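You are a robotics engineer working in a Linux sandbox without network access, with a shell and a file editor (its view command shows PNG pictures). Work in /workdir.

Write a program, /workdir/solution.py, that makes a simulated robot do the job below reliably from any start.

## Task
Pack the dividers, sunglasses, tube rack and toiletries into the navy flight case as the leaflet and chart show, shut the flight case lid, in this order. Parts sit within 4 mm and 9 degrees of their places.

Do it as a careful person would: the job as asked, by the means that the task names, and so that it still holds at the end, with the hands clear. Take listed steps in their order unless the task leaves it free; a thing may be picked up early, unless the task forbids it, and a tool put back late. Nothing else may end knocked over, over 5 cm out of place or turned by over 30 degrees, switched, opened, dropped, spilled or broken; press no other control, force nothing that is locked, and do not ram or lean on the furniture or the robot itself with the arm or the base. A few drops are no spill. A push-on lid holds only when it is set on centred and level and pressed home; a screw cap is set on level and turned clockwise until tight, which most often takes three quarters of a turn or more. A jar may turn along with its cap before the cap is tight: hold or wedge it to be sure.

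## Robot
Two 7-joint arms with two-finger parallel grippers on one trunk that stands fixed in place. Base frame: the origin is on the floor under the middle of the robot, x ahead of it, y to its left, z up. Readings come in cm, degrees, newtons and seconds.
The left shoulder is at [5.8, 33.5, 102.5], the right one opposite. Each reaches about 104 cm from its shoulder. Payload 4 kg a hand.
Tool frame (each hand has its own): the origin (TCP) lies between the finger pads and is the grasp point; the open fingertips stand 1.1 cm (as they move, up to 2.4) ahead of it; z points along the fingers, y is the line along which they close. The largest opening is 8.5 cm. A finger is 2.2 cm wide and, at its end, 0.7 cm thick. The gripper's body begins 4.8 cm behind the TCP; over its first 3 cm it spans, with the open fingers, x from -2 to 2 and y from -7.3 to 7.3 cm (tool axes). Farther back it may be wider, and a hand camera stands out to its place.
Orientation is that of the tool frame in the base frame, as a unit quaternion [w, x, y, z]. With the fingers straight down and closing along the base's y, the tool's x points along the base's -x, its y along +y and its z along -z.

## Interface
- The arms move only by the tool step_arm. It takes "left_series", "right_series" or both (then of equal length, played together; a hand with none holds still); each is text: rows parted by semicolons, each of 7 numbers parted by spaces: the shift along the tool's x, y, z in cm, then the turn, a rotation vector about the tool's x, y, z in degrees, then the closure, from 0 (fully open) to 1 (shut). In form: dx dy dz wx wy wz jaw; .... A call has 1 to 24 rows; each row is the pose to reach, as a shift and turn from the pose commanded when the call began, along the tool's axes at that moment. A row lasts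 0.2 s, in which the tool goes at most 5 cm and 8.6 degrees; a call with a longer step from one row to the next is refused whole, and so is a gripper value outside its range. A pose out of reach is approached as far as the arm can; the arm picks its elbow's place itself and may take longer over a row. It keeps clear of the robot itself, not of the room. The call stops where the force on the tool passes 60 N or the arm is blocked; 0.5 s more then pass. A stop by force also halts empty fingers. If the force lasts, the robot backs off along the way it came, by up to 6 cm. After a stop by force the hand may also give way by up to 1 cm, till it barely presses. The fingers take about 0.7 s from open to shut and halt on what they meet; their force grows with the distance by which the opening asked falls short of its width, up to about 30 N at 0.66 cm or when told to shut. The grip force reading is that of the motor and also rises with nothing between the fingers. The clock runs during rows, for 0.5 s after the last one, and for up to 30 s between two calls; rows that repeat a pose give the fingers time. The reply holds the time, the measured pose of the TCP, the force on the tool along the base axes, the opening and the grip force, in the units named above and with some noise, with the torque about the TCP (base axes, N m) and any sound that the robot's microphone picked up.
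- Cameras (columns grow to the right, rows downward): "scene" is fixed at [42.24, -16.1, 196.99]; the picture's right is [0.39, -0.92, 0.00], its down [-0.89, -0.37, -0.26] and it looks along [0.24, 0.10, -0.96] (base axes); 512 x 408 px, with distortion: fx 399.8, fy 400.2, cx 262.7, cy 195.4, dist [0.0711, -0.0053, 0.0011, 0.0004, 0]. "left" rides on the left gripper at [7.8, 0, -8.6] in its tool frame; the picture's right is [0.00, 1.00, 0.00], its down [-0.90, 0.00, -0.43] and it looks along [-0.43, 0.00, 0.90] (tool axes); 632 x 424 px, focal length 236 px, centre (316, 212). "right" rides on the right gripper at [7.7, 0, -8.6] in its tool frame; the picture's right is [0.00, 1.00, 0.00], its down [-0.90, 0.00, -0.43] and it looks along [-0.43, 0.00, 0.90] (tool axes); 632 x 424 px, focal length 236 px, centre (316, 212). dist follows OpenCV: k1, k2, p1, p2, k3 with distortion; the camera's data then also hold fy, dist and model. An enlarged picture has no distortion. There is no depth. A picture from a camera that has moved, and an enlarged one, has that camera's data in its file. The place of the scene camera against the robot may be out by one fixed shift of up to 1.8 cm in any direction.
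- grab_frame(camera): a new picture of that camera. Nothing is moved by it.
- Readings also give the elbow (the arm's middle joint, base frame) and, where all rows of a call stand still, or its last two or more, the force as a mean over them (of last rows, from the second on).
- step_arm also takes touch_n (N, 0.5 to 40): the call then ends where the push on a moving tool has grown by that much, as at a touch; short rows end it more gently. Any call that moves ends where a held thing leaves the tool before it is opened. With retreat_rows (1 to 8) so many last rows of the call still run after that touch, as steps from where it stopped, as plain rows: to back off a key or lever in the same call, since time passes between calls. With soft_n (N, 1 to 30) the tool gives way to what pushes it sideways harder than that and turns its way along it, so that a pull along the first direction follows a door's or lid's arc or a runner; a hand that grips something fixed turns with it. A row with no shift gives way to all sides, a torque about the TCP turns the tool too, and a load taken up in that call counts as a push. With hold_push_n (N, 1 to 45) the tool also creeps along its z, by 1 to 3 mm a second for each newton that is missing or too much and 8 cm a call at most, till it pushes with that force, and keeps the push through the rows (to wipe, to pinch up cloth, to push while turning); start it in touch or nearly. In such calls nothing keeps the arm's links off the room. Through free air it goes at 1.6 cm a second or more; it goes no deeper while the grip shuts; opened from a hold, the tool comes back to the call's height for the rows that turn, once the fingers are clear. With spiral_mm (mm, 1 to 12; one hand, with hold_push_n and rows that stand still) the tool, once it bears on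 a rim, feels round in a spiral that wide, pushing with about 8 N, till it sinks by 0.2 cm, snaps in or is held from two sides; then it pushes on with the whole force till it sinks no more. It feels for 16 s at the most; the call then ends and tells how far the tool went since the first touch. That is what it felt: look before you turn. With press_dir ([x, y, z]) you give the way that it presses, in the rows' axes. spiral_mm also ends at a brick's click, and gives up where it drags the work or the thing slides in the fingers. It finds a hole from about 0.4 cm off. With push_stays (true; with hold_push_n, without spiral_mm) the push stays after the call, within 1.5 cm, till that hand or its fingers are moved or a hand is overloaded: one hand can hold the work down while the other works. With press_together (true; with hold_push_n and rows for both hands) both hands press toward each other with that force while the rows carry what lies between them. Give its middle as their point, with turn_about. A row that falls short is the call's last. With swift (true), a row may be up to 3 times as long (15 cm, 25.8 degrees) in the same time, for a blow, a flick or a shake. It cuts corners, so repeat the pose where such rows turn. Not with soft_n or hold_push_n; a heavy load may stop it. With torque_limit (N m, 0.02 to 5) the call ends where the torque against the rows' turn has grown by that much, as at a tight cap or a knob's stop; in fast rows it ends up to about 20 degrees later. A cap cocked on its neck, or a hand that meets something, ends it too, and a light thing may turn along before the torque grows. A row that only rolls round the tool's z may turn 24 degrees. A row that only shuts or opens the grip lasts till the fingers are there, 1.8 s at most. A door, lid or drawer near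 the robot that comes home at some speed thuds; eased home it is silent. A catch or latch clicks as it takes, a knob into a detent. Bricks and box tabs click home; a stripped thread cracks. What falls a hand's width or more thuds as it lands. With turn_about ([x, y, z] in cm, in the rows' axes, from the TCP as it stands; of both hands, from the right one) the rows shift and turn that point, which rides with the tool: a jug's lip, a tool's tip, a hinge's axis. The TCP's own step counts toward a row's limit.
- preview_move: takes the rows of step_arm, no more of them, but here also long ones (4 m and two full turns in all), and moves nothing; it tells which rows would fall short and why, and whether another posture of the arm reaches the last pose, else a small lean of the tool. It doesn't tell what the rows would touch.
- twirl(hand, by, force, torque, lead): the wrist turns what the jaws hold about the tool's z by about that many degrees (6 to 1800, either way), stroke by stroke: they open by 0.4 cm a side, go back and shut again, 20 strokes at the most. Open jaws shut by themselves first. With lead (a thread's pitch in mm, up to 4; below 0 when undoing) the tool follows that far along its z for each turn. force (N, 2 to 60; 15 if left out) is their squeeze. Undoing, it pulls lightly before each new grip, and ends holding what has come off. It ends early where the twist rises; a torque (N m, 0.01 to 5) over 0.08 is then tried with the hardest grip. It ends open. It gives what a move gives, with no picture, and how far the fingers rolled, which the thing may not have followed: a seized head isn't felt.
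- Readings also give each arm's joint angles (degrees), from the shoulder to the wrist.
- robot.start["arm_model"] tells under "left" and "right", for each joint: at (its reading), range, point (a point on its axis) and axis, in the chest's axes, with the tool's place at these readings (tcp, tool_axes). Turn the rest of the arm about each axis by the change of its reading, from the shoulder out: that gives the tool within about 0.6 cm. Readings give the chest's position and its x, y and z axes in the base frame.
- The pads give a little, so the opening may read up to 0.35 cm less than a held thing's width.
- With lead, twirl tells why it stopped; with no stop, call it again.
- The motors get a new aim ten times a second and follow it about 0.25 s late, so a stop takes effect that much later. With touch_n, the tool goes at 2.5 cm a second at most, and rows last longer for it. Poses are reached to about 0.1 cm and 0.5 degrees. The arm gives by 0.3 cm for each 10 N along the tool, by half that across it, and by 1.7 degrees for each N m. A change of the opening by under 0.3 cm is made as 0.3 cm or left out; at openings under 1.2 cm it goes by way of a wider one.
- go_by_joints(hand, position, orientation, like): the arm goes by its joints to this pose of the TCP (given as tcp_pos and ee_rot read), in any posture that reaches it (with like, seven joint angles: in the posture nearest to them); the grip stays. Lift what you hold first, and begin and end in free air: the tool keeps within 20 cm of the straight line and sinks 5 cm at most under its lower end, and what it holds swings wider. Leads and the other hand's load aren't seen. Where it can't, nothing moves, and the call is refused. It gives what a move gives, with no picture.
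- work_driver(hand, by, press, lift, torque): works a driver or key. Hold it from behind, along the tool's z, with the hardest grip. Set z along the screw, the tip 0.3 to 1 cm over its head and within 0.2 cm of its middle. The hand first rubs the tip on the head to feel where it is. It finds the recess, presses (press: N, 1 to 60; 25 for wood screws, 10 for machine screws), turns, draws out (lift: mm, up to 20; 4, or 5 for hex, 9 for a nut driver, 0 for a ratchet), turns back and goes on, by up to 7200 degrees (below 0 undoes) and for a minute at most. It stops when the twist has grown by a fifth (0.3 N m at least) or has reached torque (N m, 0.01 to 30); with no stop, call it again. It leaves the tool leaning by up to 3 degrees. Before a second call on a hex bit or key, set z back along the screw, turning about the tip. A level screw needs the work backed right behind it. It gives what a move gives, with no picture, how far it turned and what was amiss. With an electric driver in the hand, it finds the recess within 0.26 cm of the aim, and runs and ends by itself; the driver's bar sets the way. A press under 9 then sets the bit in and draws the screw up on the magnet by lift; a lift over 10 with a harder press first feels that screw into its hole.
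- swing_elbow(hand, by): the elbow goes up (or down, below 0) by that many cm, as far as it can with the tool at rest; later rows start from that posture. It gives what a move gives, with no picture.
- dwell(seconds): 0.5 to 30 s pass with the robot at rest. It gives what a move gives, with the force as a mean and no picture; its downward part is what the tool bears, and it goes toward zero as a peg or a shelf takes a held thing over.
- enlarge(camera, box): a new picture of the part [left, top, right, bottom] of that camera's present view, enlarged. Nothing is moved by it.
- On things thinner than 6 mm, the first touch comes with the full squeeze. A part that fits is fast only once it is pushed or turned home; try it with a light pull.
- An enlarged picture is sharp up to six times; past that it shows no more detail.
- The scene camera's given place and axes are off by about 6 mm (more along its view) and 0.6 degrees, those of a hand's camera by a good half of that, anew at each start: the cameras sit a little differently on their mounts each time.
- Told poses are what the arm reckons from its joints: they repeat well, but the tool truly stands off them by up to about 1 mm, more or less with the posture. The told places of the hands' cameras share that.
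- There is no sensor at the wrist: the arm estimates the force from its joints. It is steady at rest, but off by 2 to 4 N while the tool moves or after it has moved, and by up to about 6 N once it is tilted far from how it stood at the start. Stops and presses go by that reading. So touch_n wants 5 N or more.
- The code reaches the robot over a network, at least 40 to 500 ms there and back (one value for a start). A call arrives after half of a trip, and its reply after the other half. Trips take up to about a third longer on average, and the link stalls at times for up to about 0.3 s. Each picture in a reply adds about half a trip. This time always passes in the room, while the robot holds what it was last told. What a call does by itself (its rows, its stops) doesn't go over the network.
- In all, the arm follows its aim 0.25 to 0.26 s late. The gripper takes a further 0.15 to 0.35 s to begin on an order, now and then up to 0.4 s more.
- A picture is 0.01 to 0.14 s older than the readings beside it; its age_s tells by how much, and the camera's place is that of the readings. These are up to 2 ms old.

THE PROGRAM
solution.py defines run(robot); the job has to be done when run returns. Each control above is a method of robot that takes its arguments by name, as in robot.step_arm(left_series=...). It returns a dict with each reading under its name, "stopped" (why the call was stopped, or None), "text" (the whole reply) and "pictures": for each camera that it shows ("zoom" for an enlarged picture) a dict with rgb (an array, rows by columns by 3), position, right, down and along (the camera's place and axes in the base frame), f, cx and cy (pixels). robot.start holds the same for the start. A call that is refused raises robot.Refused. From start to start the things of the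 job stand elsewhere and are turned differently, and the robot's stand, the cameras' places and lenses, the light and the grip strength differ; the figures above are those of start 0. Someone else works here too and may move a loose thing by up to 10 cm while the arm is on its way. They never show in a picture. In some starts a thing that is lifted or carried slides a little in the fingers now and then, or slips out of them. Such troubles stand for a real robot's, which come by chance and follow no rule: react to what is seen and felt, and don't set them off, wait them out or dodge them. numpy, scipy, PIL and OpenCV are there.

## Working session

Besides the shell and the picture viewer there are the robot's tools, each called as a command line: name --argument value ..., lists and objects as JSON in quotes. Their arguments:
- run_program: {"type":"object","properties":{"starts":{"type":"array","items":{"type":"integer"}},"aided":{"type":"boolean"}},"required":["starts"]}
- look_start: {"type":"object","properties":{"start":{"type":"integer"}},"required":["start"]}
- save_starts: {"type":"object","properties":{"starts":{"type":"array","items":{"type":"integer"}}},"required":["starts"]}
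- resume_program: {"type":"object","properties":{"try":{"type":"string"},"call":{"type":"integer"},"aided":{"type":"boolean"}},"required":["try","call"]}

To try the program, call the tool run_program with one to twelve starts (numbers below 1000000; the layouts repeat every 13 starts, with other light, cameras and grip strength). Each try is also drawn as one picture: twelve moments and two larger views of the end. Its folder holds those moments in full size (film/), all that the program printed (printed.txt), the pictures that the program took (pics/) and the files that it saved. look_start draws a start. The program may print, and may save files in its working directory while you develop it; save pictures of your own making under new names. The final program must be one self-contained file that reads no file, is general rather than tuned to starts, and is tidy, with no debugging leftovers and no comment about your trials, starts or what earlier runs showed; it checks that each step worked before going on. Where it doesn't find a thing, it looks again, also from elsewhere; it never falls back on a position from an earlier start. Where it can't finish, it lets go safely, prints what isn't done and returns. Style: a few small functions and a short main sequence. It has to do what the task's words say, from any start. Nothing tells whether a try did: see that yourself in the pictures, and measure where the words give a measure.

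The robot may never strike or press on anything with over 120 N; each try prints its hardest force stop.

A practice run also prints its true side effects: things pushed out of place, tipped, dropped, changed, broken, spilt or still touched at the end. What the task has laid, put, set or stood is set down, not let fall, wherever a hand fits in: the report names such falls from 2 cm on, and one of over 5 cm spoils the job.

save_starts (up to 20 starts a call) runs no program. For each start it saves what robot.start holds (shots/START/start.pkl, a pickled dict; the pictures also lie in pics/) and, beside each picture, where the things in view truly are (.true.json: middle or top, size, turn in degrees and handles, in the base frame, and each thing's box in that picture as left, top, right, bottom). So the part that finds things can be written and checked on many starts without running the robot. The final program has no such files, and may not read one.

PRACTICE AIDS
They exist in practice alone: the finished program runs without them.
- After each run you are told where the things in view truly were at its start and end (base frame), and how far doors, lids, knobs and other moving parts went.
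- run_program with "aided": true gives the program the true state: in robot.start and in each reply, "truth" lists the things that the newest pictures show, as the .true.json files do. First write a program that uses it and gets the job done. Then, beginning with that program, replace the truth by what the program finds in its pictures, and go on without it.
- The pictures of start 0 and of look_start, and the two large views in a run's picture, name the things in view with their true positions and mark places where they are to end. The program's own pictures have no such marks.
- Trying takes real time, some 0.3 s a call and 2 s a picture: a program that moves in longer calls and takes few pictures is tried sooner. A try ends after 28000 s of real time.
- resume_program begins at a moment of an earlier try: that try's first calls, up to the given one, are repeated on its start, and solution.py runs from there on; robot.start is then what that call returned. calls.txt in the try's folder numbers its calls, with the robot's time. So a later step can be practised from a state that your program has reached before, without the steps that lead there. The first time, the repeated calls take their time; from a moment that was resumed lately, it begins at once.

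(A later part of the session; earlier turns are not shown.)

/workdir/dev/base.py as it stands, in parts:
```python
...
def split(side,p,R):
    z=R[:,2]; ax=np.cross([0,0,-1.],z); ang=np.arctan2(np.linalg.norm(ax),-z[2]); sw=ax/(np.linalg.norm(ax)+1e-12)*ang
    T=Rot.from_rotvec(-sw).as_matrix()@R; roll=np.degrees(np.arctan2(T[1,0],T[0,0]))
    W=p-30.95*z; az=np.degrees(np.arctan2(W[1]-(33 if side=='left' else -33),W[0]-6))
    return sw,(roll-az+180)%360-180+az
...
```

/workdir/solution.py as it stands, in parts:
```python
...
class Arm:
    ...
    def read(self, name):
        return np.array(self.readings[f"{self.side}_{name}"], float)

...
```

```bash
cd /workdir; sed -n 850,1300p final.py
```

```text
               "lip balm": ("red", "red", 1.44, 3.5, 1.2, 6.4), "eye drops": ("white", "teal", 1.5, 4.12, 0.78, 6.0)}
    parts += [Part(name, "tube", tube_shape(*look), (*hole, 0), 90, 180) for (name, look), hole in zip(tubes.items(), HOLES)]
    parts += [Part(name, "bottle", bottle_shape(*look), (*hole, 0), 0, 0) for (name, look), hole in zip(bottles.items(), HOLES[4:])]
    return parts + [Part("plug", "plug", plug_shape(), (-6.1, 0, FLOOR)),
                    Part("earplug pot", "pot", pot_shape("yellow", "yellow", "yellow", 1.6, 3.0), (-6.1, 5.2, FLOOR), 0, 0),
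                    Part("mint tin", "pot", pot_shape("steel", "mint", "grey", 2.0, 2.6), (-6.1, 10.4, FLOOR), 0, 0)]


def bodies(things):
    return np.concatenate([NOTHING] + [thing.body for thing in things if thing.pose is not None])


def stood(T, shape, level):
    """The pose that a shape has if it stands upright on the table where it is."""
    return pose([*apply(T, shape.centre)[:2], level], turn("z", np.degrees(np.arctan2(T[1, 0], T[0, 0]))))


def lettering(pot, views, others):
    """1 if the views show lettering on the pot's top, -1 if they show it plain, 0 if they do not show it."""
    points = apply(pot.pose, lathe(*((radius, 2 * pot.shape.centre[2]) for radius in (0.25, 0.45, 0.65, 0.85))))
    signs = [0]
    for view in views:
        eye, pixels = view.camera[:3, 3], view.project(points)[0]
        clear = first_hit(eye, points - eye, np.concatenate([view.hands, others]), 0.2) > 1
        if unit(eye - points[0]) @ pot.pose[:3, 2] > 0.3 and view.holds(pixels).all() and clear.all():
            low, high = np.percentile(view.rgb[tuple(pixels.astype(int).T[::-1])][:, 0], (5, 95))
            signs.append(1 if low < 0.75 * high else -1)
    return max(signs) or min(signs)


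def best_fits(shape, matches, views, others, leeway, count, spread=1.0, frame=None, also={}, reaches=COARSE):
    """Fits the shape to the edges from each of the best distinct matches; gives (quality, pose), best first."""
    def fitted(T, rounds):
        thing, before = Placed(T, shape), [placed.pose for placed in also]
        quality = fit([thing], views, springs(thing, leeway, frame) | also, rounds, others)[thing][0]
        for placed, where in zip(also, before):
            placed.pose = where
        return quality, thing.pose

    def alike(T, other):
        return np.linalg.norm(apply(T, shape.centre) - apply(other, shape.centre)) < 1.5 * spread and apart(T, other)[1] < 25 * spread

    def distinct(ranked, most):
        kept = []
        for score, T in ranked:
            if len(kept) < most and score >= 0.35 * ranked[0][0] and not any(alike(T, other) for other in kept):
                kept.append(T)
        return kept

    rough = sorted((fitted(T, reaches[:3]) for T in distinct(matches, count)), key=lambda result: -result[0])
    return sorted((fitted(T, reaches) for T in distinct(rough, 5)), key=lambda result: -result[0])


# ---------------------------------------------------------------- the arms


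class Arm:
    """One arm with its camera. Its load is the part that it holds, and hold is that part's pose in the tool frame."""

    def __init__(self, robot, side, readings):
        self.robot, self.side, self.readings = robot, side, readings
        self.mount, self.aim = Placed(CAMERA), self.tool
        self.opening, self.load, self.hold = JAWS, None, None

    def read(self, name):
        return np.array(self.readings[f"{self.side}_{name}"], float)

    @property
    def tool(self):
        return pose(self.read("tcp_pos"), Rotation.from_quat(np.roll(self.read("ee_rot"), -1)).as_matrix())

    @property
    def width(self):
        return round(float(np.clip(self.read("width"), 0, JAWS)), 1)

    @property
    def cargo(self):
        """The load's body in the tool frame."""
        return moved(self.hold, self.load.shape.body) if self.load else NOTHING

    @property
    def body(self):
        return np.concatenate([moved(self.tool, hand_body(self.width)), arm_chain(self.side, self.read("joint angles"))[1]])

    def drive(self, target, control, **arguments):
        """One call that is to end at a pose; tells whether it ran to its end, and minds the load."""
        self.readings.update(getattr(self.robot, control)(**arguments))
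        stop = self.readings["stopped"] or ""
        self.aim = self.tool if stop or (apart(self.tool, target) > [0.6, 3]).any() else between(target, self.tool, 4)[0]
        if part := self.load:
            part.pose = self.tool @ self.hold
            if "left the tool" in stop or self.read("width") < 0.08:
                self.readings.update(self.robot.dwell(seconds=1.0))
                if self.read("width") < 0.08:
                    self.load = part.pose = None
                raise Trouble(f"the {part.name} slipped in the fingers")
        return not stop

    def play(self, poses, **options):
        """Goes through these poses; tells whether nothing stopped it."""
        for first in range(0, len(poses), 24):
            some = poses[first:first + 24]
            steps = [offset(np.eye(4), inv(self.aim) @ T) for T in some]
            rows = ";".join(" ".join(f"{value:.3f}" for value in (*step, 1 - self.opening / JAWS)) for step in steps)
            if not self.drive(some[-1], "step_arm", **{f"{self.side}_series": rows}, **options):
                return False
        return True

    def move(self, target, stride=1.5, **options):
        """Goes straight to a pose; tells whether nothing stopped it."""
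        count = int(max(apart(self.aim, target) / [stride, min(3 * stride, 6)])) + 1
        return self.play(between(self.aim, target, count), **options)

    def feel(self, target, stride=0.4):
        """Goes gently to a pose or till it touches, making sure of a touch; gives the way that is left."""
        if not self.move(target, stride, touch_n=6) and apart(self.tool, target)[0] > 0.6:
            self.move(nudged(self.aim, np.r_[0.4 * unit(self.aim[:3, 3] - target[:3, 3]), 0, 0, 0]))
            self.move(target, min(stride, 0.2), touch_n=8)
        return apart(self.tool, target)[0]

    def set_jaws(self, opening):
        self.opening = float(np.clip(opening, 0, JAWS))
        self.play([self.aim])

    def swing(self, start, end):
        """The tool's poses and the forearm's bodies while the joints go from one posture to another."""
        count = 2 + int(abs(np.subtract(end, start)) @ [1.2, 1.2, 1, 1, 0.7, 0.7, 0.5] / 3)
        return [arm_chain(self.side, joints) for joints in np.linspace(start, end, count)]

    def route(self, target, obstacles, waypoints):
        """The postures that lead to a tool pose by a short way that is well clear of the obstacles, and keeps a load low over the table."""
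        start, end, body = self.read("joint angles"), posture(self.side, target), np.concatenate([hand_body(self.width), self.cargo])
        if end is None:
            raise Trouble(f"the {self.side} arm cannot reach there")

        def gap(tool, forearm):
            return gaps(np.concatenate([moved(tool, body), forearm]), obstacles).min()

        @lru_cache(None)
        def risk(a, b):
            total = 0.0
            for tool, forearm in self.swing(a, b):
                wanted = min(1.5, *(room - 0.3 * abs(room) - 0.05 + apart(tool, T) @ [0.08, 0.015] for T, room in ends))
                have = gap(tool, forearm)
                if have < min(wanted, 0.2):
                    return NEVER
                total += 300 * max(wanted - have, 0) ** 2 + bool(self.load) * (0.4 * max(tool[2, 3] - top, 0) + max(front - tool[0, 3], 0))
            return total

        ends = [(chain[0], gap(*chain)) for chain in (arm_chain(self.side, start), arm_chain(self.side, end))]
        top, front = max(self.tool[2, 3], target[2, 3]) + 2, min(self.tool[0, 3], target[0, 3], 57)
        halfway = pose((self.tool + target)[:3, 3] / 2, arm_chain(self.side, (start + end) / 2)[0][:3, :3])
        middles = waypoints + [lifted(self.side, halfway, height) for height in (0, 4, 9)]
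        firsts, lasts = ([lifted(self.side, T, 5), lifted(self.side, T, 12), backed(T, 10), shifted(T, (-12, 0, 4)), shifted(T, (-5, 0, 9))]
                         for T in (self.tool, target))
        choices = [[None] + [posture(self.side, T) for T in poses] for poses in (firsts, middles, lasts)]
        routes = {tuple(tuple(q) for q in (start, *vias, end) if q is not None) for vias in itertools.product(*choices)}
        cost, route = cheapest([((abs(np.diff(route, axis=0)).max(1) + 25).sum(), route) for route in routes],
                               lambda route: (sum(map(risk, route, route[1:])), route))
        if route is None:
            raise Trouble(f"the {self.side} arm finds no clear way")
        return np.array(route)

    def travel(self, target, obstacles, waypoints):
        """Goes by the joints to a tool pose in free air, and comes to rest there."""
        route = self.route(target, obstacles, waypoints)
        legs = [q for a, b in zip(route, route[1:]) for q in np.linspace(a, b, 2 + int(abs(b - a).max() / 60))[1:]]
        for joints in legs:
            T = target if joints is legs[-1] else arm_chain(self.side, joints)[0]
            orientation = np.roll(Rotation.from_matrix(T[:3, :3]).as_quat(), 1).tolist()
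            try:
                ran = self.drive(T, "go_by_joints", hand=self.side, position=T[:3, 3].tolist(), orientation=orientation, like=joints.tolist())
            except self.robot.Refused:
                ran = self.play([tool for tool, _ in self.swing(self.read("joint angles"), joints)])
            if not ran:
                raise Trouble(f"the {self.side} arm was stopped on its way")
        self.drive(target, "dwell", seconds=1.0)

    def pictures(self, boxes, others):
        """Views of these parts of the camera's field, all from one stand."""
        stand, hands = Placed(self.tool), np.concatenate([self.body[:14], others])
        shots = [self.robot.enlarge(camera=self.side, box=[float(edge) for edge in box])["pictures"]["zoom"] for box in boxes]
        return [View(shot, stand, self.mount, hands) for shot in shots]

    def frame(self, points):
        """The part of the camera's field that holds these points."""
        local = apply(inv(self.tool @ self.mount.pose), points)
        pixels = np.clip(local[:, :2] / np.maximum(local[:, 2:], 1) * FOCAL + FIELD / 2, 0, FIELD)
        half = FIELD / 2 * np.clip(((np.ptp(pixels, axis=0) + 16) / FIELD).max(), 1 / 6, 1)
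        middle = np.clip((pixels.min(0) + pixels.max(0)) / 2, half, FIELD - half)
        return np.r_[middle - half, middle + half]


# ---------------------------------------------------------------- planning

STAND_OFF, DETOUR, PASSING = 7.0, 4.0, 11.0
TILTS = [s * tilt for tilt in (8, 16, 25, 35, 45, 55, 65, 75, 90, 110, 135, 160) for s in (1, -1)] + [0, 180]
HAND_POINTS = np.vstack([brick(-1.4, 1.4, -4.2, 4.2, -10, -6.2), brick(-5.8, 7.8, -1.3, 1.3, -10, -9), brick(-3, 3, -3, 3, -HAND, -10)])
MEETINGS = np.array([pose((58, y, 98), turn("z", yaw) @ turn("x", roll) @ turn("z", spin))
                     for y in (0, 12, -12) for yaw in range(0, 360, 30) for roll in range(0, 360, 30) for spin in (0, 90)])


class Grip:
    """A way to hold a part: the tool's pose in the part's frame, the width there, and how poor a hold it is.

    A grip may be askew to the part's faces; square is the one that comes of it if the part turns to suit the pads.
    """

    def __init__(self, tool, width, cost=0.0, square=None):
        self.tool, self.width, self.cost, self.square = tool, width, cost, square or self


def grip_spots(part):
    """(cost, middle of the pads' contact, turn of a hand that comes from above and closes along y, width, most lean, most twist)"""
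    top, plain, sideways = part.shape.corners[:, 2].max(), np.eye(3), turn("z", 90)
    front, behind = turn("x", 90), turn("x", -90)
    if part.kind == "divider":
        return ([(cost, (x, 0, 2.6), plain, 1.1, 36, 0) for cost, x in ((0, 0), (0.8, 3), (0.8, -3))]
                + [(1, (x, y, 1.5), axes, 3.0, 12, 24) for x in (0, 4, -4) for y, axes in ((-0.5, front), (0.5, behind))])
    if part.kind == "sunglasses":
        return ([(0.3 * abs(x), (x, -0.025, z), plain, 2.05, 36, 0) for x, z in ((0, 4.15), (3.2, 4.15), (-3.2, 3.2))]
                + [(1.6, (x, -0.025, 4.55), plain, 2.05, 24, 0) for x in (3.2, -3.2)]
                + [(1, (x, -0.75, 0.9), plain, 0.6, 12, 0) for x in (2.5, -2.5)]
                + [(1, (x, y, 2.5), axes, 5.0, 12, 24) for x in (3.39, -3.39) for y, axes in ((-0.5, front), (0.0, behind))]
                + [(y + 0.4 * s, (s * 4.38, y, 1.43), behind @ turn("z", s * 55.6), 0.55, 6, 0) for s in (1, -1) for y in (0.8, 1.1, 1.3)])
    if part.kind == "rack":
        return ([(0, (0, 0, 3.0), plain, 0.72, 0, 0), (0.4, (0, 0, 3.5), plain, 0.72, 0, 20), (2, (0, 0, 3.4), sideways, 4.0, 0, 20)]
                + [(3, (x, y, 0.75), turn("z", yaw) @ front, 1.5, 6, 0) for x, y, yaw in ((0, -4, 0), (8.2, 0, 90))])
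    if part.kind == "tube":
        return ([(0, (0, 0, top - 1.6), plain, 1.2, 0, 30), (1, (0, 0, top - 3.6), sideways, 2.9, 0, 0), (2, (0, 0.6, top - 3.6), sideways, 2.9, 0, 12)]
                + [(2.5, turn("z", yaw) @ [0.5, 0, 1.1], turn("z", yaw), 2.36, 0, 0) for yaw in range(0, 180, 15)])
    if part.kind == "bottle":
        radius, neck = part.shape.body[1, 4, 0], 2 * part.shape.body[0, 4, 2]
        heights = [(0, top - 1.2, 1.2)] if radius == 1.2 else [(0, neck - 1.3, 1.2), (0.5, top - 0.6, radius)]
        return [(cost + x, (x, 0, z), plain, 2 * radius, 0, 0) for cost, z, radius in heights + [(2.5, 1.3, 1.2)] for x in (0, 0.55)]
    x, y = 2 * part.shape.corners[:, :2].max(0)
    return [(cost, (0, 0, z), axes, width, 0, 0) for cost, z in ((0, top - 0.7), (0.3, top - 0.2), (0.9, top + 0.2), (2, 0.7))
            for axes, width in [(plain, y)] + [(sideways, x)] * (part.kind == "plug")]


@lru_cache(None)
def grips(part):
    """All the grips on a part: each spot with the hand tilted about its closing line, and somewhat askew.

    A hand that leans far over sunglasses goes deeper, so that its higher pad still meets their temples.
    """
    out, sink = [], 0.02 * (part.kind == "sunglasses")
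    for cost, point, axes, width, lean, twist in grip_spots(part):
        skews = [(abs(a) / (8 if lean > 12 else 4) + abs(b) / 14, sink * abs(a) * (abs(a) > 12), axes @ turn("z", b) @ turn("x", a))
                 for a in range(-lean, lean + 1, 6) for b in range(-twist, twist + 1, max(twist // 2, 1)) if a or b]
        for tilt, roll in itertools.product(TILTS, (0, 180) if part.twin == 360 else (0,)):
            hand = pose(axes=tool_axes(tilt, 0, roll)) @ pose((0.9 - fingertip(width)) * UP)
            blind = not part.long and np.hypot(*(pose(point, axes) @ hand @ CAMERA)[:2, 3]) < 4
            square = Grip(pose(point, axes) @ hand, width, cost + 0.8 * blind)
            out += [square] + [Grip(pose(point - deeper * UP, skew) @ hand, width + deeper, square.cost + extra, square) for extra, deeper, skew in skews]
    return out


def eases(part):
    """(cost, pose against its place) in which a part may be let go: it may lean or be turned a little, or be just short."""
    turns = {"divider": ("x", 2, -2, 3, -3), "sunglasses": ("x", 3, -3, 6, -6), "tube": ("z", 3, -3)}.get(part.kind, "x")
    shorts = {"sunglasses": (0.4, 0.8, 1.2), "plug": (0.3, 0.6), "pot": (0.3, 0.6)}.get(part.kind, ())
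    return [(2 * bool(angle) + abs(angle) / 2 + 2.5 * short, raised(turned(np.eye(4), UP, turn(turns[0], angle)), short))
            for angle in (0, *turns[1:]) for short in (0, *shorts)]


def strain(side, tools, level=0.0, spare=0.0):
    """How awkward tool poses are for an arm over a table at some level, if it is to have some reach to spare."""
    lowest = tools[..., 2, 3] + (tools[..., 2, :3] @ HAND_POINTS.T).min(-1)
    tilt, length = np.degrees(np.arccos(np.clip(-tools[..., 2, 2], -1, 1))), stretch(side, tools) + spare
    return np.where((length < 73.0) & (tilt < 105) & (lowest > level), (tilt / 50) ** 2 + (0.4 + 2 * spare) * np.maximum(length - 71, 0), NEVER)


def pick_cost(side, grip, tool, own, obstacles, give):
    """(cost, (where to start from, tool pose, opening)) for the way in and the first lift, if the obstacles give way by so much."""
    gap = min(clearance(side, tool, grip.width, obstacles) + give, 1.2)
    if gap < 0.1 or gaps(moved(tool, hand_body(round(min(grip.width + 3.5, JAWS), 1))), own).min() < -0.5 or posture(side, lifted(side, tool, 3)) is None:
        return NEVER, None
    for start in (backed(tool, STAND_OFF), lifted(side, tool, STAND_OFF)):
        best = 0.1, None
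        if clearance(side, start, grip.width + 0.9, obstacles) > 0.6:
            for opening in sorted({round(min(grip.width + extra, JAWS), 1) for extra in (0.6, 1.0, 1.5, 2.3, 3.5)}):
                hands = np.concatenate([moved(T, hand_body(opening)) for T in [tool] + between(tool, start, 3)])
                play, around = gaps(hands, own).min(), min(gaps(hands, obstacles).min() + give, gap)
                if around < best[0] - 0.05:
                    break
                room = min(around, play + 0.3 * (play > 0.1)) + 0.05 * min(play, 1)
                best = max(best, (room, (start, tool, opening)), key=lambda option: option[0])
        if best[1]:
            return 2.5 * (1.25 - best[0]) ** 2, best[1]
    return NEVER, None


def eased(part, width):
    """The opening at which the fingers come off a part; a tube gets wider toward its crimp."""
    return 4.2 if part.kind == "tube" and width > 2 else width + 0.6


def put_cost(side, tool, opening, obstacles, entry):
    """(cost, tool pose) for the way down from the height of entry, and out again."""
    gap = clearance(side, tool, opening, obstacles)
    if gap > -0.4:
        gap = min(gap, clearance(side, raised(tool, entry + 0.4), opening, obstacles), clearance(side, lifted(side, tool, entry + 3), opening, obstacles))
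    return (4 * max(0.7 - gap, 0) ** 2 if gap > -0.4 else NEVER), tool


class Planner:
    """Works out how the hands can bring a part from where it is to a goal or, without a goal, to a free spot.

    A place is "here", "goal" or the number of a stage: an upright pose on the bare table, to take the part afresh.
    """

    def __init__(self, part, goal, obstacles, level, stages):
        self.part, self.obstacles, self.level, self.grips = part, obstacles, level, grips(part)
        self.held = [grip if part.kind == "sunglasses" else grip.square for grip in self.grips]
        self.failures = part.failures + [apply(part.pose, spot) for spot in part.misses]
        self.places, self.stages = {"here": part.pose, "goal": goal, **dict(enumerate(stages))}, len(stages)
        self.least, self.take, self.put, self.carry, self.pass_on = map(lru_cache(None), (self.least, self.take, self.put, self.carry, self.pass_on))

    def options(self, side, some, at):
        """Costs and tool poses for some grips on the part at a place: a row for each way in which it may be there."""
        costs, ways = zip(*(eases(self.part) if at == "goal" else [(0.0, np.eye(4))]))
        if self.places[at] is None:
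            return np.full((1, len(some)), NEVER), [[None]]
        tools = (self.places[at] @ self.part.twins[:, None] @ np.array(ways)).reshape(-1, 1, 4, 4) @ np.array([grip.tool for grip in some])
        failed = sum(np.maximum(2 - 1.7 * np.linalg.norm(tools[..., :3, 3] - spot, axis=-1), 0) for spot in self.failures)
        return np.tile(costs, len(self.part.twins))[:, None] + failed + strain(side, tools, self.level, 0.4 * (at == "goal")), tools

    def least(self, side, at, taking):
        """For each grip, the least that it can cost at a place."""
        return self.options(side, self.grips if taking else self.held, at)[0].min(0)

    def take(self, side, grip, at):
        """(cost, (where to start from, tool pose, opening)) for taking the part."""
        costs, tools = self.options(side, [grip], at)
        own, goal = moved(self.places[at], self.part.shape.body), self.places["goal"]
        give = 0.25 if at == "here" and goal is not None and self.part.error(goal)[0] < 2 else 0
        return cheapest(zip(costs[:, 0], tools), lambda tool: pick_cost(side, grip, tool[0], own, self.obstacles[side], give))

    def put(self, side, grip, at):
        """(cost, tool pose) for setting the part down."""
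        costs, tools = self.options(side, [grip], at)
        entry = ENTRY[self.part.kind] if at == "goal" else 0.5
        return cheapest(zip(costs[:, 0], tools), lambda tool: put_cost(side, tool[0], eased(self.part, grip.width), self.obstacles[side], entry))

    def carry(self, start, end):
        """(cost, (side, grip)) for bringing the part from one place to another in a single hold."""
        def examine(item):
            side, grip, held, least = item
            if self.put(side, held, end)[0] == NEVER if end == "goal" else self.take(side, grip, start)[0] == NEVER:
                return NEVER, None
            return self.take(side, grip, start)[0] + self.put(side, held, end)[0] - least, (side, grip)

        return cheapest([(grip.cost + least, (side, grip, held, least)) for side in SIDES for grip, held, least
                         in zip(self.grips, self.held, self.least(side, start, True) + self.least(side, end, False))], examine, 16, 0.4)

    def stage(self, first_leg):
        """(cost, stage) for going by way of the table, where first_leg(stage) is the cost of getting there."""
        best = NEVER, None
        for at in range(self.stages):
            cost = first_leg(at) + DETOUR
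            if cost < best[0]:
                best = min(best, (cost + (0 if self.places["goal"] is None else self.carry(at, "goal")[0]), at), key=lambda option: option[0])
            if best[0] < DETOUR + 4 + 0.4 * at:
                break
        return best

    def deliver(self, side, grip):
        """(cost, where to set the part down) from a hold."""
        direct = self.put(side, grip, "goal")[0], "goal"
        return direct if direct[0] < DETOUR + 2 else min(direct, self.stage(lambda at: self.put(side, grip, at)[0]), key=lambda option: option[0])

    def pass_on(self, side, grip):
        """(cost, (the other hand's grip, the part's pose in the air)) for passing the part to the other hand."""
        other, giver = OTHER[side], moved(grip.tool, hand_body(round(min(grip.width + 1.0, JAWS), 1)))

        def meet(T, taken):
            if clearance(side, T @ grip.tool, grip.width, self.obstacles[side]) < 2:
                return NEVER, None
            obstacles = np.concatenate([self.obstacles[None], arm_chain(side, posture(side, T @ grip.tool))[1]])
            return (0 if min(clearance(other, backed(T @ taken.tool, back), JAWS, obstacles) for back in (0, STAND_OFF)) > 2 else NEVER), T

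        def examine(item):
            taken, least = item
            gap = min(gaps(moved(backed(taken.tool, back), hand_body(round(taken.width + 2.0, 1))), giver).min() for back in (0, 3, STAND_OFF))
            if gap < 0.4:
                return NEVER, None
            cost, meeting = cheapest(zip(strain(side, MEETINGS @ grip.tool) + strain(other, MEETINGS @ taken.tool), MEETINGS), lambda T: meet(T, taken))
            return (NEVER, None) if meeting is None else (max(2.5 - gap, 0) + 0.3 * cost + self.deliver(other, taken)[0] - least, (taken, meeting))

        takers = [Grip(twin @ one.tool, one.width, one.cost) for twin in self.part.twins[::len(self.part.twins) // 7 + 1]
                  for one in self.grips if one.square is one and one.tool[2, 2] < -0.5]
        least = np.minimum(self.options(other, takers, "goal")[0].min(0), DETOUR)
        return cheapest([(taken.cost + cost, (taken, cost)) for taken, cost in zip(takers, least)], examine, 14, 3)

    def first_hold(self):
        """The hand and the grip to begin with, or None."""
        def by_other_hand(item):
            side, grip, least = item
            cost = self.take(side, grip, "here")[0] - least
            return (cost if cost == NEVER or self.pass_on(side, grip.square)[1] else NEVER), (side, grip)

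        cost, hold = self.carry("here", "goal")
        if cost > DETOUR + 4:
            staged, at = self.stage(lambda at: self.carry("here", at)[0])
            cost, hold = (staged, self.carry("here", at)[1]) if staged < cost else (cost, hold)
        takes = [(PASSING + grip.cost + least, (side, grip, least)) for side in SIDES for grip, least in zip(self.grips, self.least(side, "here", True))]
        return cheapest(takes, by_other_hand, cost, 0.8)[1] or hold


# ---------------------------------------------------------------- the work place

STATIONS = [(50, 8, 102, 30, 0, 0), (60, 18, 102, 10, 0, 80), (72, 30, 106, 28, -10, -20), (66, 46, 100, 35, -70, -80), (50, 38, 102, 30, 0, 0)]
TILES = [(0, 0, 316, 212), (316, 0, 632, 212), (0, 190, 316, 402), (316, 190, 632, 402)]


def station(side, x, y, z, tilt, heading, roll):
    """A tool pose given for the left arm, mirrored for the right one."""
    s = SIDES[side]
    return pose((x, s * y, z), tool_axes(tilt, s * heading, s * roll))


class Bench:
    """The robot's arms and all that is known of the table."""

    def __init__(self, robot):
        readings = dict(robot.start)
        self.arms = {side: Arm(robot, side, readings) for side in SIDES}
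        self.case, self.lid, self.lid_angle = Placed(None, case_shape()), Placed(None, lid_shape()), LID_OPEN
        self.holes, self.parts, self.packed, self.tours = Placed(None, rack_shape(True)), packing_list(), [], 0
        self.walls = np.concatenate([block(40, 150, -99, 99, 0, 90), block(79, 150, -99, 99, 0, 100)])
        self.level, self.boards, self.floor, self.bare = None, NOTHING, None, None

    @property
    def to_pack(self):
        return [part for part in self.parts if part not in self.packed]

    def holder(self, part):
        return self.holes if part.kind in ("tube", "bottle") else self.case

    def goal(self, part):
        return self.holder(part).pose @ part.place

    def settle(self):
        """Lets the lid, the rack's holes and the packed parts follow the case."""
        self.lid.pose, self.holes.pose = lid_pose(self.case.pose, self.lid_angle), self.case.pose @ pose(RACK_PLACE)
        for part in (part for part in self.parts if part in self.packed):
            part.pose = self.goal(part)

    def things(self, *without):
        parts = [self.holes if part.kind == "rack" and part in self.packed else part for part in self.parts if part not in without]
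```

```bash
cd /workdir; sed -n 1300,1815p final.py | head -c 29500
```

```text
        parts = [self.holes if part.kind == "rack" and part in self.packed else part for part in self.parts if part not in without]
        return np.concatenate([self.boards, bodies([thing for thing in [self.case, self.lid] + parts if thing not in without])])

    def obstacles(self, arm, *without):
        return np.concatenate([self.walls, self.things(arm.load, *without), self.arms[OTHER[arm.side]].body])

    def rest(self, side):
        """Where an idle hand waits, with its camera on the case."""
        y = 0 if self.case.pose is None else np.clip(self.case.pose[1, 3], -10, 10)
        return shifted(station(side, 46, 32, 102, 55, -50, -50), [0, y, 0])

    def travel(self, arm, target):
        arm.travel(target, self.obstacles(arm), [station(arm.side, 55, y, 104, 25, 0, 0) for y in (30, 5)])

    def park(self, arm):
        if apart(arm.tool, self.rest(arm.side))[0] > 2:
            self.travel(arm, self.rest(arm.side))
        if arm.opening:
            arm.set_jaws(0)

    def look(self, points):
        """A close view of these points from each camera that has them before it."""
        views = []
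        for side, arm in self.arms.items():
            local = apply(inv(arm.tool @ arm.mount.pose), points.mean(0))
            if (abs(local[:2]) * FOCAL < local[2] * FIELD / 2).all():
                views += arm.pictures([arm.frame(points)], self.arms[OTHER[side]].body)
        return views

    def tour(self):
        """Views of the whole table, taken by each empty hand in turn, and from other places each time."""
        views, aside = [], turn("z", 140 * self.tours + 120) @ [5.0 * bool(self.tours), 0, 0]
        self.tours += 1
        for arm in sorted(self.arms.values(), key=lambda arm: arm.tool[0, 3], reverse=True):
            self.park(arm)
        for side, arm in self.arms.items():
            own = []
            for T in (station(side, *place) for place in STATIONS):
                with suppress(Trouble):
                    self.travel(arm, T if clearance(side, shifted(T, aside), 0, self.obstacles(arm)) < 2 else shifted(T, aside))
                own += arm.pictures(TILES, self.arms[OTHER[side]].body)
            arm.mount.wood = wood_shade(own)
            self.park(arm)
            views += own + arm.pictures(TILES[:2] + [(200, 70, 432, 226)], self.arms[OTHER[side]].body)
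        return views

    def refine(self, parts, views):
        """Fits the case, these parts and the cameras' places to all the views together; tells how well the case fits."""
        free = springs(self.case, FLAT)
        for arm in self.arms.values():
            free |= springs(arm.mount, [0.03 if self.packed else 0.37] * 6)
        for view in views:
            free |= springs(view.stand, [0.04] * 3 + [0.05] * 3)
        for part in parts:
            free |= springs(part, LOOSE)
        seen = fit([self.case] + parts, views, free, (0.5, 0.4, 0.3, 0.2, 0.1, 0.1), self.things(self.case, *parts))
        self.level = self.case.pose[2, 3]
        self.settle()
        return seen[self.case][0]

    def find_case(self, views):
        """Finds the case with its open lid, and by it how the cameras sit on the hands."""
        votes = Votes(views, (40, -50, 66), (105, 50, 106), 1.2, NOTHING)
        matches = votes.matches(open_case_shape(), [pose((0, 0, z), turn("z", yaw)) for z in np.arange(68, 80, 1.2) for yaw in range(-60, 61, 6)])
        results = []
        for _, T in matches[:3]:
            self.case.pose = T
            seen = fit([self.case], views[::2] + views[1::4], springs(self.case, FLAT), (1.5, 1.2, 1.0, 0.7, 0.5, 0.3), NOTHING)
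            results.append((seen[self.case][0], self.case.pose))
        self.case.pose = max(results, key=lambda result: result[0])[1]
        self.settle()
        if self.refine([], views) < 0.4:
            raise Trouble("the open case is not to be seen")

    def find_lid(self, views):
        """Measures how far the lid is open; tells whether it was seen."""
        for angles, wanted in (([self.lid_angle], 0.35), (range(0, 106, 4), 0.25)):
            guesses = [(1, lid_pose(self.case.pose, angle)) for angle in angles]
            quality, T = best_fits(self.lid.shape, guesses, views, self.things(self.lid), [0.05, 0.05, 0.05, 0.01, 3, 0.01], 99, 0, self.case.pose @ HINGE)[0]
            if quality > wanted:
                self.lid_angle = rotvec((inv(self.case.pose) @ T)[:3, :3])[1]
                self.settle()
                return True
        return False

    def review(self, views):
        """Forgets the parts that are not where they were, and notes whether the one in hand last is in its place."""
        for part in self.to_pack[:1]:
            if part.pose is None and self.tours > 1:
                part.pose = self.goal(part)
        for part in (part for part in self.parts if part.pose is not None):
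            quality, length = fit([part], views, springs(part, LOOSE), COARSE[2:], self.things(part))[part]
            if part not in self.packed:
                part.pose = part.pose if quality > WELL_SEEN[part.kind] else None
            elif quality < 0.12 and length > 60:
                self.packed.remove(part)
                part.pose = None
            elif quality > WELL_SEEN[part.kind] and (part.error(self.goal(part)) > [0.5, 10]).any():
                self.packed.remove(part)
        self.settle()

    def likenesses(self, part, matches, views, count, wanted):
        """(quality, pose) of the good fits that collide with nothing known; where the best matches give none, it goes on to those elsewhere."""
        shape, others = part.shape, self.things()
        for _ in range(4):
            fits = best_fits(shape, matches, views, others, LOOSE, count)
            upright = [(quality, stood(T, shape, self.level)) for quality, T in fits if abs(T[2, 2]) > 0.95]
            fits += best_fits(shape, upright, views, others, LOOSE, 5, reaches=COARSE[2:])
            if good := [(quality, T) for quality, T in fits if quality > wanted and gaps(moved(T, shape.body), others).min() > -0.8]:
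                return good
            matches = [(score, T) for score, T in matches if np.linalg.norm((T - matches[0][1]) @ [*shape.centre, 1]) > 9]
        return []

    def find_parts(self, views, upset, doubt):
        """Searches the views for the parts whose poses are not known, and takes the clearest finds first."""
        lost = [part for part in self.parts if part.pose is None]
        votes = Votes(views, (44, -62, self.level + 0.2), (104, 58, self.level + 9.5), 0.4, self.things())
        found = []
        for shape, part in {part.shape: part for part in lost}.items():
            matches, wanted = votes.matches(shape, part.stances(self.level, upset)), WELL_SEEN[part.kind] + doubt
            found += [(quality - wanted, shape, T) for quality, T in self.likenesses(part, matches, views, (16 if part.long else 8) + 12 * upset, wanted)]
        for margin, shape, T in sorted(found, key=lambda result: -result[0] - 0.04 * (result[2][2, 2] > 0.9)):
            part = next((part for part in lost if part.shape is shape and part.pose is None), None)
            if part and gaps(moved(T, shape.body), self.things()).min() > -0.8:
                part.pose, part.tumbled = T, upset > 0

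    def floor_votes(self, views):
        return Votes(views, (44, -66, self.level + 0.2), (112, 66, self.level + 0.5), 0.4, self.things())

    def map_table(self, views):
        """Notes what else the hands have to keep clear of, and where the table is bare but for the parts."""
        votes = self.floor_votes(views)
        self.walls = np.concatenate([block(40, 150, -99, 99, 0, self.level), block(0, 150, -99, -61, 0, self.level + 15), find_tray(votes)])
        standing = [part for part in self.to_pack if part.pose is not None and outline(part)[:, 2].min() < self.level + 0.3]
        self.floor, self.bare = votes, cv2.medianBlur(votes.floor("wood", "shade"), 5) | cv2.dilate(votes.covered(standing), np.ones((7, 7)))

    def survey(self):
        """Looks the table over and brings all poses up to date."""
        views = self.tour()
        if self.case.pose is None or (self.lid_angle > 30 and self.refine([], views) < 0.35):
            self.find_case(views)
        if not len(self.boards):
            self.boards = find_boards(self.floor_votes(views))
        self.find_lid(views[::3])
        self.review(views)
        if self.tours == 1:
            self.find_parts(views, 0, 0)
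            self.refine([part for part in self.parts if part.pose is not None], views)
        for upset, doubt in ((1, 0.08), (2, 0)):
            if any(part.pose is None for part in self.parts):
                self.find_parts(views, upset, doubt)
        self.map_table(views)

    def stages(self, part):
        """Upright poses for a part at five places on the bare table, the handiest first."""
        free = self.bare & ~self.floor.covered([other for other in self.parts if other is not part and other.pose is not None])
        room = cv2.distanceTransform(np.pad(free, 1), cv2.DIST_L2, 5)[1:-1, 1:-1] * self.floor.step
        cells = np.argwhere(room > 2.5)[::7]
        spots, others, found = self.floor.places(cells), self.things(part), []
        worth = np.minimum(room[tuple(cells.T)], 4 + part.shape.radius) - 0.12 * np.hypot(2 * (spots[:, 0] - 64), spots[:, 1] - self.case.pose[1, 3])
        for spot in spots[np.argsort(-worth)]:
            if len(found) < 5 and all(np.linalg.norm(spot - poses[0][:2, 3]) > 8 for poses in found):
                poses = [pose([*spot, self.level], turn("z", yaw)) for yaw in range(0, part.twin or 1, 45)]
                poses = [T for T in poses if room[tuple(self.floor.cells(outline(part, T)).T)].min() > 0.8
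                         and gaps(moved(T, part.shape.body), others).min() > 1]
                found += [poses] * bool(poses)
        return [T for poses in found for T in poses]

    def planner(self, part, packing, lid_angle=None, without=None):
        """A planner for a part, which may brush past the sunglasses and dividers that stand loose beside it.

        It may suppose that the lid stands at another angle, or that another part is gone.
        """
        soft = [other for other in self.to_pack if other.kind in ("divider", "sunglasses") and other not in (part, without)]
        lid = self.lid.body if lid_angle is None else moved(lid_pose(self.case.pose, lid_angle), self.lid.shape.body)
        slim = bodies(soft)
        slim[:, 4, 1] = np.maximum(slim[:, 4, 1] - 0.25, 0.05)
        fixed = np.concatenate([self.walls, self.things(part, self.lid, without, *soft), lid, slim])
        obstacles = {side: np.concatenate([fixed, moved(self.rest(OTHER[side]), hand_body(0.0))]) for side in SIDES}
        return Planner(part, self.goal(part) if packing else None, obstacles | {None: fixed}, self.level, self.stages(part))


# ---------------------------------------------------------------- handling

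TAB, TAB_WIDTH = (-11.0, 0, 0.75), 4.3


def stands(views, trusted=None):
    """Springs for the places that the views were taken from; the two arms agree only within a millimetre or two."""
    return {placed: spring for view in views if view.mount is not trusted for placed, spring in springs(view.stand, [0.08] * 6).items()}


def inspect(bench, part, holder, trusted=None):
    """Views of a part, and the springs for a fit to them; with a holder, they also show its place there and correct the holder's pose."""
    points = outline(part)
    if holder:
        points = np.vstack([points, outline(part, bench.goal(part)) * [1, 1, 0] + (bench.level + INSERT) * UP])
    views = bench.look(np.vstack([points + [1.2, 1.2, 0], points - [1.2, 1.2, 0]]))
    free = stands(views, trusted)
    if holder:
        free |= springs(holder, [0.2, 0.2, 0.1 if holder is bench.holes else 0.03, 0.01, 0.01, 0.5])
        quality, length = fit([holder], views, free, COARSE, bench.things(holder))[holder]
        if quality < 0.2 and length > 12:
            raise Trouble(f"the place for the {part.name} is not where it was")
    return views, free


def best_guess(bench, part, guesses, views, leeway, schedules, frame=None, also={}):
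    """(quality, pose) of the best fit from any of the guesses, by any of the schedules of reaches."""
    return max((best_fits(part.shape, [(1, T) for T in guesses], views, bench.things(part), leeway, 999, 0, frame, also, reaches)[0]
                for reaches in schedules), key=lambda result: result[0])


def right_way_round(bench, part, views, free):
    """Of the poses in which a part would fill the same room, the one that the views bear out best."""
    def score(T):
        quality, T = best_guess(bench, part, [T], views, SNUG, [FINE], None, free)
        return quality + (0.5 * lettering(Placed(T, part.shape), views, bench.things(part)) if part.kind == "pot" else 0), T

    turns = Rotation.create_group("O" if part.kind == "plug" else "D2").as_matrix()
    as_thought, best = score(part.pose), max((score(turned(part.pose, part.shape.centre, axes)) for axes in turns), key=lambda result: result[0])
    return best[1] if best[0] > as_thought[0] + (0.02 if part.pose[2, 2] > 0.95 else 0.005) else part.pose


def confirm(bench, part):
    """Looks whether a resting part is where it is thought to be, or has sunk into its place from there, and corrects its pose."""
    holder, guesses, leeway, schedules = bench.holder(part), [part.pose], [0.4, 0.4, 0.15, 1.5, 1.5, 5], [FINE, COARSE[1:]]
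    inside = part.error(bench.goal(part))[0] < 1.5
    views, free = inspect(bench, part, holder if inside else None)
    if inside:
        seat, free = min(bench.goal(part) @ part.twins, key=lambda T: apart(T, part.pose)[1]), {}
        guesses = [part.pose, seat] if part.long else [pose(seat[:3, 3], part.pose[:3, :3])]
        leeway, schedules = (leeway, schedules) if part.long else ([0.06, 0.06, 0.1, 1.5, 1.5, 3], [FINE])
    elif part.pose[2, 2] < 0.9:
        leeway = [0.3] * 3 + [3] * 3
    quality, part.pose = best_guess(bench, part, guesses, views, leeway, schedules, None, free)
    if quality < WELL_SEEN[part.kind] * (0.5 if inside else 0.75):
        part.pose = None
        raise Trouble(f"the {part.name} is not where it was")
    if part.tumbled and (not inside or part.kind in ("plug", "pot")):
        part.pose = right_way_round(bench, part, views, free)


def find_hold(bench, arm, views, guesses):
    """Searches the views for the load, which may have slid or swung between the pads; tells whether it is there."""
    part, tool, pads, wanted = arm.load, arm.tool, (fingertip(arm.width) - 0.9) * UP, WELL_SEEN[arm.load.kind]
    free = stands(views, arm.mount)
    quality, part.pose = best_guess(bench, part, [tool @ hold for hold in guesses], views, part.play, [FINE, COARSE][:1 + part.long], tool, free)
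    if quality < wanted:
        swings = [raised(turned(tool, pads, turn("y", angle)) @ hold, -slide)
                  for hold in guesses for angle in (0, 7, -7, 15, -15, 25, -25, 38, -38, 50, -50) for slide in (0, 0.8, 1.6)]
        other, T = best_guess(bench, part, swings, views, part.play * [4, 2.5, 4, 1.7, 3.3, 1.7], [COARSE[1:]], tool, free)
        if other > max(quality + 0.08, 0.8 * wanted):
            quality, part.pose = other, T
    return quality > 0.4 * wanted


def measure(bench, arm, holder=None, guesses=()):
    """Measures how the load sits in the hand, with further guesses if that is in doubt, and where its holder is."""
    part, tool, things = arm.load, arm.tool, [arm.load] + [holder] * bool(holder)
    views, free = inspect(bench, part, holder, arm.mount)
    if not find_hold(bench, arm, views, [arm.hold, *guesses]):
        raise Trouble(f"the {part.name} is not to be seen in the hand")
    seen = fit(things, views, free | springs(part, part.play, tool), FINE, bench.things(*things))
    arm.hold = inv(tool) @ part.pose


def grasp(arm, start, tool, width):
    """Goes in from a start and shuts the fingers; tells whether they met the width, else opens them and backs off."""
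    opening = arm.opening
    arm.move(start)
    if arm.feel(tool) < 0.6:
        arm.set_jaws(0)
        if max(0.2, 0.6 * width - 0.3) < arm.read("width") < width + 0.7:
            return True
        arm.set_jaws(opening)
    arm.move(start, 1.0)
    return False


def release(arm):
    """Opens the fingers a little and draws them up off the load."""
    part, closing = arm.load, arm.tool[:3, 1]
    arm.load = None
    arm.set_jaws(eased(part, arm.width))
    arm.move(shifted(arm.aim, 2.5 * unit(UP - closing * closing[2])), 0.5)
    arm.move(lifted(arm.side, arm.aim, 4))


def hover(bench, arm, tool, heights):
    """The pose over a tool pose, at one of these heights, in which the hand and its load have room."""
    obstacles = bench.obstacles(arm)
    return max((lifted(arm.side, tool, height) for height in heights), key=lambda T: min(clearance(arm.side, T, arm.width, obstacles, arm.cargo), 1.0))


def pick(bench, part, packing):
    """Takes a part with the hand that suits it best; gives that arm, or None if no hand gets at it."""
    for _ in range(4):
        planner, planned = bench.planner(part, packing), part.pose
        hold = planner.first_hold()
        if hold is None:
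            return None
        (side, grip), (start, tool, opening) = hold, planner.take(*hold, "here")[1]
        arm = bench.arms[side]
        bench.park(bench.arms[OTHER[side]])
        if arm.opening > opening:
            arm.set_jaws(opening)
        bench.travel(arm, start)
        arm.set_jaws(opening)
        confirm(bench, part)
        if (part.error(planned) > [0.5, 6]).any():
            continue
        change = part.pose @ inv(planned)
        step = np.r_[apply(change, tool[:3, 3]) - tool[:3, 3], 0, 0, rotvec(change[:3, :3])[2] * bool(part.twin)]
        if grasp(arm, nudged(tool, step) @ inv(tool) @ start, nudged(tool, step), grip.width):
            square = inv(grip.square.tool)
            arm.load, arm.hold = part, square if part.kind == "divider" else inv(grip.tool)
            arm.move(hover(bench, arm, arm.aim, (3, 4.5, 6)), 0.6)
            measure(bench, arm, guesses=between(arm.hold, square, round(apart(arm.hold, square)[1] / 4)))
            return arm
        part.misses += [grip.tool[:3, 3]] * 2
    raise Trouble(f"the fingers do not get hold of the {part.name}")


def lower(arm, end, depth, wiggle, spiral):
    """Lowers the load by a depth to a tool pose, circling a little or feeling round for the way in; gives the height that is left."""
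    arm.move(raised(end, depth))
    if wiggle:
        arm.play([shifted(end, turn("z", 45 * k) @ [wiggle, 0, depth - 0.1 - 0.04 * k]) for k in range(24)], touch_n=6)
    arm.feel(end, 0.16)
    if spiral and offset(end, arm.tool)[2] > 0.55 and stretch(arm.side, arm.tool) < 72:
        arm.play([arm.aim] * 4, hold_push_n=8, spiral_mm=3, press_dir=(-UP @ arm.tool[:3, :3]).tolist())
    return offset(end, arm.tool)[2]


def put(bench, arm, tool, holder, wiggle):
    """Sets the load on the table or into its holder, and lets it go there; if it does not go home, lifts it again."""
    part, planned, base = arm.load, arm.hold, holder or Placed(np.eye(4))
    place, entry = inv(base.pose) @ tool @ planned, ENTRY[part.kind] if holder else 0.5
    beyond = 0.2 * ((tool @ planned)[2, 3] < (bench.goal(part)[2, 3] if holder else bench.level) + 0.15)

    def over(height):
        return raised(base.pose @ place, height) @ inv(arm.hold)

    def as_planned():
        measure(bench, arm, holder)
        return (part.error(arm.tool @ planned) < [0.6, 6]).all() and put_cost(arm.side, over(0), arm.width, bench.walls, entry)[0] < NEVER

    bench.travel(arm, hover(bench, arm, tool, entry + np.array([2.5, 5, 8])))
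    if not as_planned():
        return
    arm.move(over(entry + 0.4), 1.0)
    if as_planned() and lower(arm, over(-beyond), entry + 0.3 + beyond, wiggle, holder and part.kind in ("bottle", "plug", "pot")) < 0.35 + beyond:
        with suppress(Trouble):
            if holder:
                measure(bench, arm, holder)
            if (apart(over(0), arm.tool) < [0.5, 7]).all():
                return release(arm)
    part.failures.append(tool[:3, 3])
    if arm.load:
        arm.move(raised(arm.aim, max(offset(arm.aim, over(entry + 0.4))[2], 0)), 0.5)
        arm.move(lifted(arm.side, arm.aim, 2.5), 0.5)
        measure(bench, arm)


def hand_over(bench, giver, grip, meeting):
    """Passes the load to the other hand; gives that arm."""
    part, taker = giver.load, bench.arms[OTHER[giver.side]]
    bench.travel(giver, meeting @ inv(giver.hold))
    measure(bench, giver)
    taker.set_jaws(grip.width + 2.0)
    bench.travel(taker, backed(part.pose @ grip.tool, STAND_OFF))
    measure(bench, giver)
    if not grasp(taker, backed(part.pose @ grip.tool, STAND_OFF), part.pose @ grip.tool, grip.width):
        raise Trouble(f"the {taker.side} hand missed the {part.name}")
    giver.load, taker.load, taker.hold = None, part, inv(grip.tool)
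    giver.set_jaws(giver.width + 1.0)
    giver.move(backed(giver.aim, STAND_OFF), 1.0)
    bench.park(giver)
    measure(bench, taker)
    return taker


def bring(bench, arm, packing):
    """Brings the load to its place or, if it is to be taken afresh or only moved aside, onto the bare table."""
    part = arm.load
    for wiggle in [0.1 * (part.kind == "rack")] * 2 + [0.12, 0.2, 0.12, 0.25]:
        planner, grip = bench.planner(part, packing), Grip(inv(arm.hold), arm.width)
        cost, where = planner.deliver(arm.side, grip)
        passing = planner.pass_on(arm.side, grip)[1] if cost > PASSING + 2 else None
        if passing:
            arm = hand_over(bench, arm, *passing)
        elif cost < NEVER:
            put(bench, arm, planner.put(arm.side, grip, where)[1], bench.holder(part) if where == "goal" else None, wiggle)
        if not arm.load:
            if part.pose is None:
                raise Trouble(f"the {part.name} slipped out of the fingers")
            return confirm(bench, part)
    raise Trouble(f"the {part.name} cannot be set down in its place")


def lid_arc(bench, angle, tilt):
    """The tool's poses on the lid's tab, from where the lid stands to an angle."""
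    case, angles = bench.case.pose, np.linspace(bench.lid_angle, angle, 6 + int(abs(angle - bench.lid_angle) / 2.5))
    return [backed(pose(apply(lid_pose(case, a), TAB), case[:3, :3] @ tool_axes(np.interp(a, [0, LID_OPEN], [50, tilt]), 0, 0)),
                   fingertip(TAB_WIDTH) - 0.5) for a in angles]


def lid_lead(bench, angle):
    """(room, side, tilt) for the free hand that has the most room to lead the lid to an angle."""
    def room(side, tilt):
        arc, obstacles = lid_arc(bench, angle, tilt), np.concatenate([bench.walls, bench.things(bench.lid, bench.case)])
        return min(1.5, *(clearance(side, T, 6.0, obstacles) for T in arc[::2] + [arc[-1], backed(arc[0], STAND_OFF)])) - 0.002 * tilt

    return max((room(side, tilt), side, tilt) for side in SIDES for tilt in (38, 48, 58) if not bench.arms[side].load)


def swing_lid(bench, angle):
    """Leads the lid by its tab to an angle; looks whether it stays there, and whether the case has slid along."""
    _, side, tilt = lid_lead(bench, angle)
    arm, arc = bench.arms[side], lid_arc(bench, angle, tilt)
    bench.park(bench.arms[OTHER[side]])
    bench.travel(arm, backed(arc[0], STAND_OFF))
    arm.set_jaws(6.0)
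    if not grasp(arm, backed(arc[0], STAND_OFF), arc[0], TAB_WIDTH):
        raise Trouble("the fingers missed the lid's tab")
    if angle > bench.lid_angle:
        arm.set_jaws(arm.read("width") - 0.15)  # a light pinch lets the tab turn, so that the case is not dragged along
    if arm.play(arc[1:-2]):
        arm.move(arc[-1], 0.2, touch_n=8)
    arm.set_jaws(6.0)
    arm.move(backed(arm.aim, STAND_OFF), 1.0)
    bench.lid_angle = angle
    bench.settle()
    bench.park(arm)
    views = bench.look(np.vstack([outline(bench.lid), outline(bench.case)]))
    if angle:
        slid = [bench.case.pose @ pose((way, 0, 0)) for way in (0, 1.3, 2.6)]
        bench.case.pose = best_guess(bench, bench.case, slid, views, [0.5, 0.5, 0.001, 0.01, 0.01, 1], [COARSE])[1]
    if not bench.find_lid(views) or abs(bench.lid_angle - angle) > (6 if angle else 1.5):
        raise Trouble("the lid is not where it was led")


def clear_way(bench, part):
    """Moves aside what keeps the hands from a part: the lid, or a part that is to be packed later."""
    others = [other for other in bench.to_pack if other is not part and other.pose is not None]
    nearest = sorted(others, key=lambda other: gaps(part.body, other.body, 30.0).min())[:4]
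    for angle, other in itertools.product((LID_OPEN, LID_AJAR, 0), [None] + nearest):
        swing = abs(angle - bench.lid_angle) > 10
        if not (swing and lid_lead(bench, angle)[0] < 0) and bench.planner(part, False, angle, other).first_hold():
            if swing:
                return swing_lid(bench, angle)
            if arm := other and pick(bench, other, False):
                return bring(bench, arm, False)
    raise Trouble(f"no hand gets at the {part.name}")


def pack(bench, part):
    """Handles a part till it is seen in its place."""
    if part.pose is None:
        if bench.tours % 2 == 0:
            swing_lid(bench, LID_AJAR if bench.lid_angle > 80 else LID_OPEN)
        raise Trouble(f"the {part.name} is not to be seen")
    for attempt in range(7):
        distance, angle = part.error(bench.goal(part))
        if distance < 0.34 and angle < 7.5:
            break
        if arm := pick(bench, part, bench.lid_angle > 90):
            if bench.lid_angle < 90:
                swing_lid(bench, LID_OPEN)
            bring(bench, arm, True)
            part.failures += [(bench.goal(part) @ twin @ inv(arm.hold))[:3, 3] for twin in part.twins[:2] if attempt]
        elif distance < 0.5 and bench.lid_angle > 90:
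            print(f"Not done: setting the {part.name} straight, as no hand gets at it in its place.")
            break
        else:
            clear_way(bench, part)
    else:
        raise Trouble(f"the {part.name} does not come to sit in its place")
    bench.packed.append(part)
    bench.settle()


def let_go(bench, arm):
    """Lowers the load as it is, onto the nearest clear place on the table, and opens the fingers."""
    part, corners = arm.load, outline(arm.load)
    middle, low = corners.mean(0), corners[:, 2].min()
    spots = sorted([middle] + [stage[:3, 3] for stage in bench.stages(part)], key=lambda spot: np.linalg.norm(spot - middle))
    downs = [shifted(arm.tool, [*(spot - middle)[:2], bench.level + 1.5 - low]) for spot in spots]
    down = max(downs, key=lambda T: min(clearance(arm.side, T, arm.width, bench.obstacles(arm), arm.cargo), 0.8))
    with suppress(Trouble):
        if apart(arm.tool, down)[0] > 4:
            bench.travel(arm, hover(bench, arm, down, (2, 4)))
    if arm.load:
        arm.feel(raised(arm.aim, bench.level - 1 - outline(part)[:, 2].min()))
        release(arm)


def run(robot):
    bench = Bench(robot)
    for _ in range(12):
        try:
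            bench.survey()
            if not bench.to_pack:
                if bench.lid_angle > 1.5:
                    swing_lid(bench, 0)
                return print("The case is packed and its lid is shut.")
            for part in bench.to_pack:
                pack(bench, part)
        except (Trouble, robot.Refused) as trouble:
            print(f"Looking again: {trouble}.")
            for arm in bench.arms.values():
                with suppress(Trouble, robot.Refused):
                    if arm.load:
                        let_go(bench, arm)
    print("Not done: " + "".join(f"packing the {part.name}, " for part in bench.to_pack) + "shutting the lid.")
```

```bash
cd /workdir; cat > dev/t_unused.py <<'E'
import ast,re,collections
src=open('/workdir/solution.py').read(); t=ast.parse(src)
loads=collections.Counter()
for n in ast.walk(t):
    if isinstance(n,ast.Name) and isinstance(n.ctx,ast.Load): loads[n.id]+=1
    if isinstance(n,ast.Attribute) and isinstance(n.ctx,ast.Load): loads[n.attr]+=1
for n in ast.walk(t):
    if isinstance(n,(ast.FunctionDef,ast.ClassDef)) and not loads[n.name] and not n.name.startswith('__'): print('unused def',n.name)
    if isinstance(n,ast.Attribute) and isinstance(n.ctx,ast.Store) and not loads[n.attr]: print('unused attr',n.attr)
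    if isinstance(n,(ast.Import,ast.ImportFrom)):
        for a in n.names:
            if not loads[(a.asname or a.name)]: print('unused import',a.name)
for n in t.body:
    if isinstance(n,ast.Assign):
        for m in ast.walk(n):
            if isinstance(m,ast.Name) and isinstance(m.ctx,ast.Store) and not loads[m.id]: print('unused global',m.id)
for f in ast.walk(t):
    if isinstance(f,ast.FunctionDef):
        l={m.id for m in ast.walk(f) if isinstance(m,ast.Name) and isinstance(m.ctx,ast.Load)}
        s={m.id for m in ast.walk(f) if isinstance(m,ast.Name) and isinstance(m.ctx,ast.Store)}|{a.arg for a in f.args.args}
        u=s-l-{'_','self'}
        if u: print('unused local',f.name,f.lineno,u)
print(max(map(len,src.split('\n'))))
E
python dev/t_unused.py
```

```text
unused def run
unused global _
unused local measure 1557 {'seen'}
unused local route 979 {'cost'}
unused local find_parts 1413 {'margin'}
159
```

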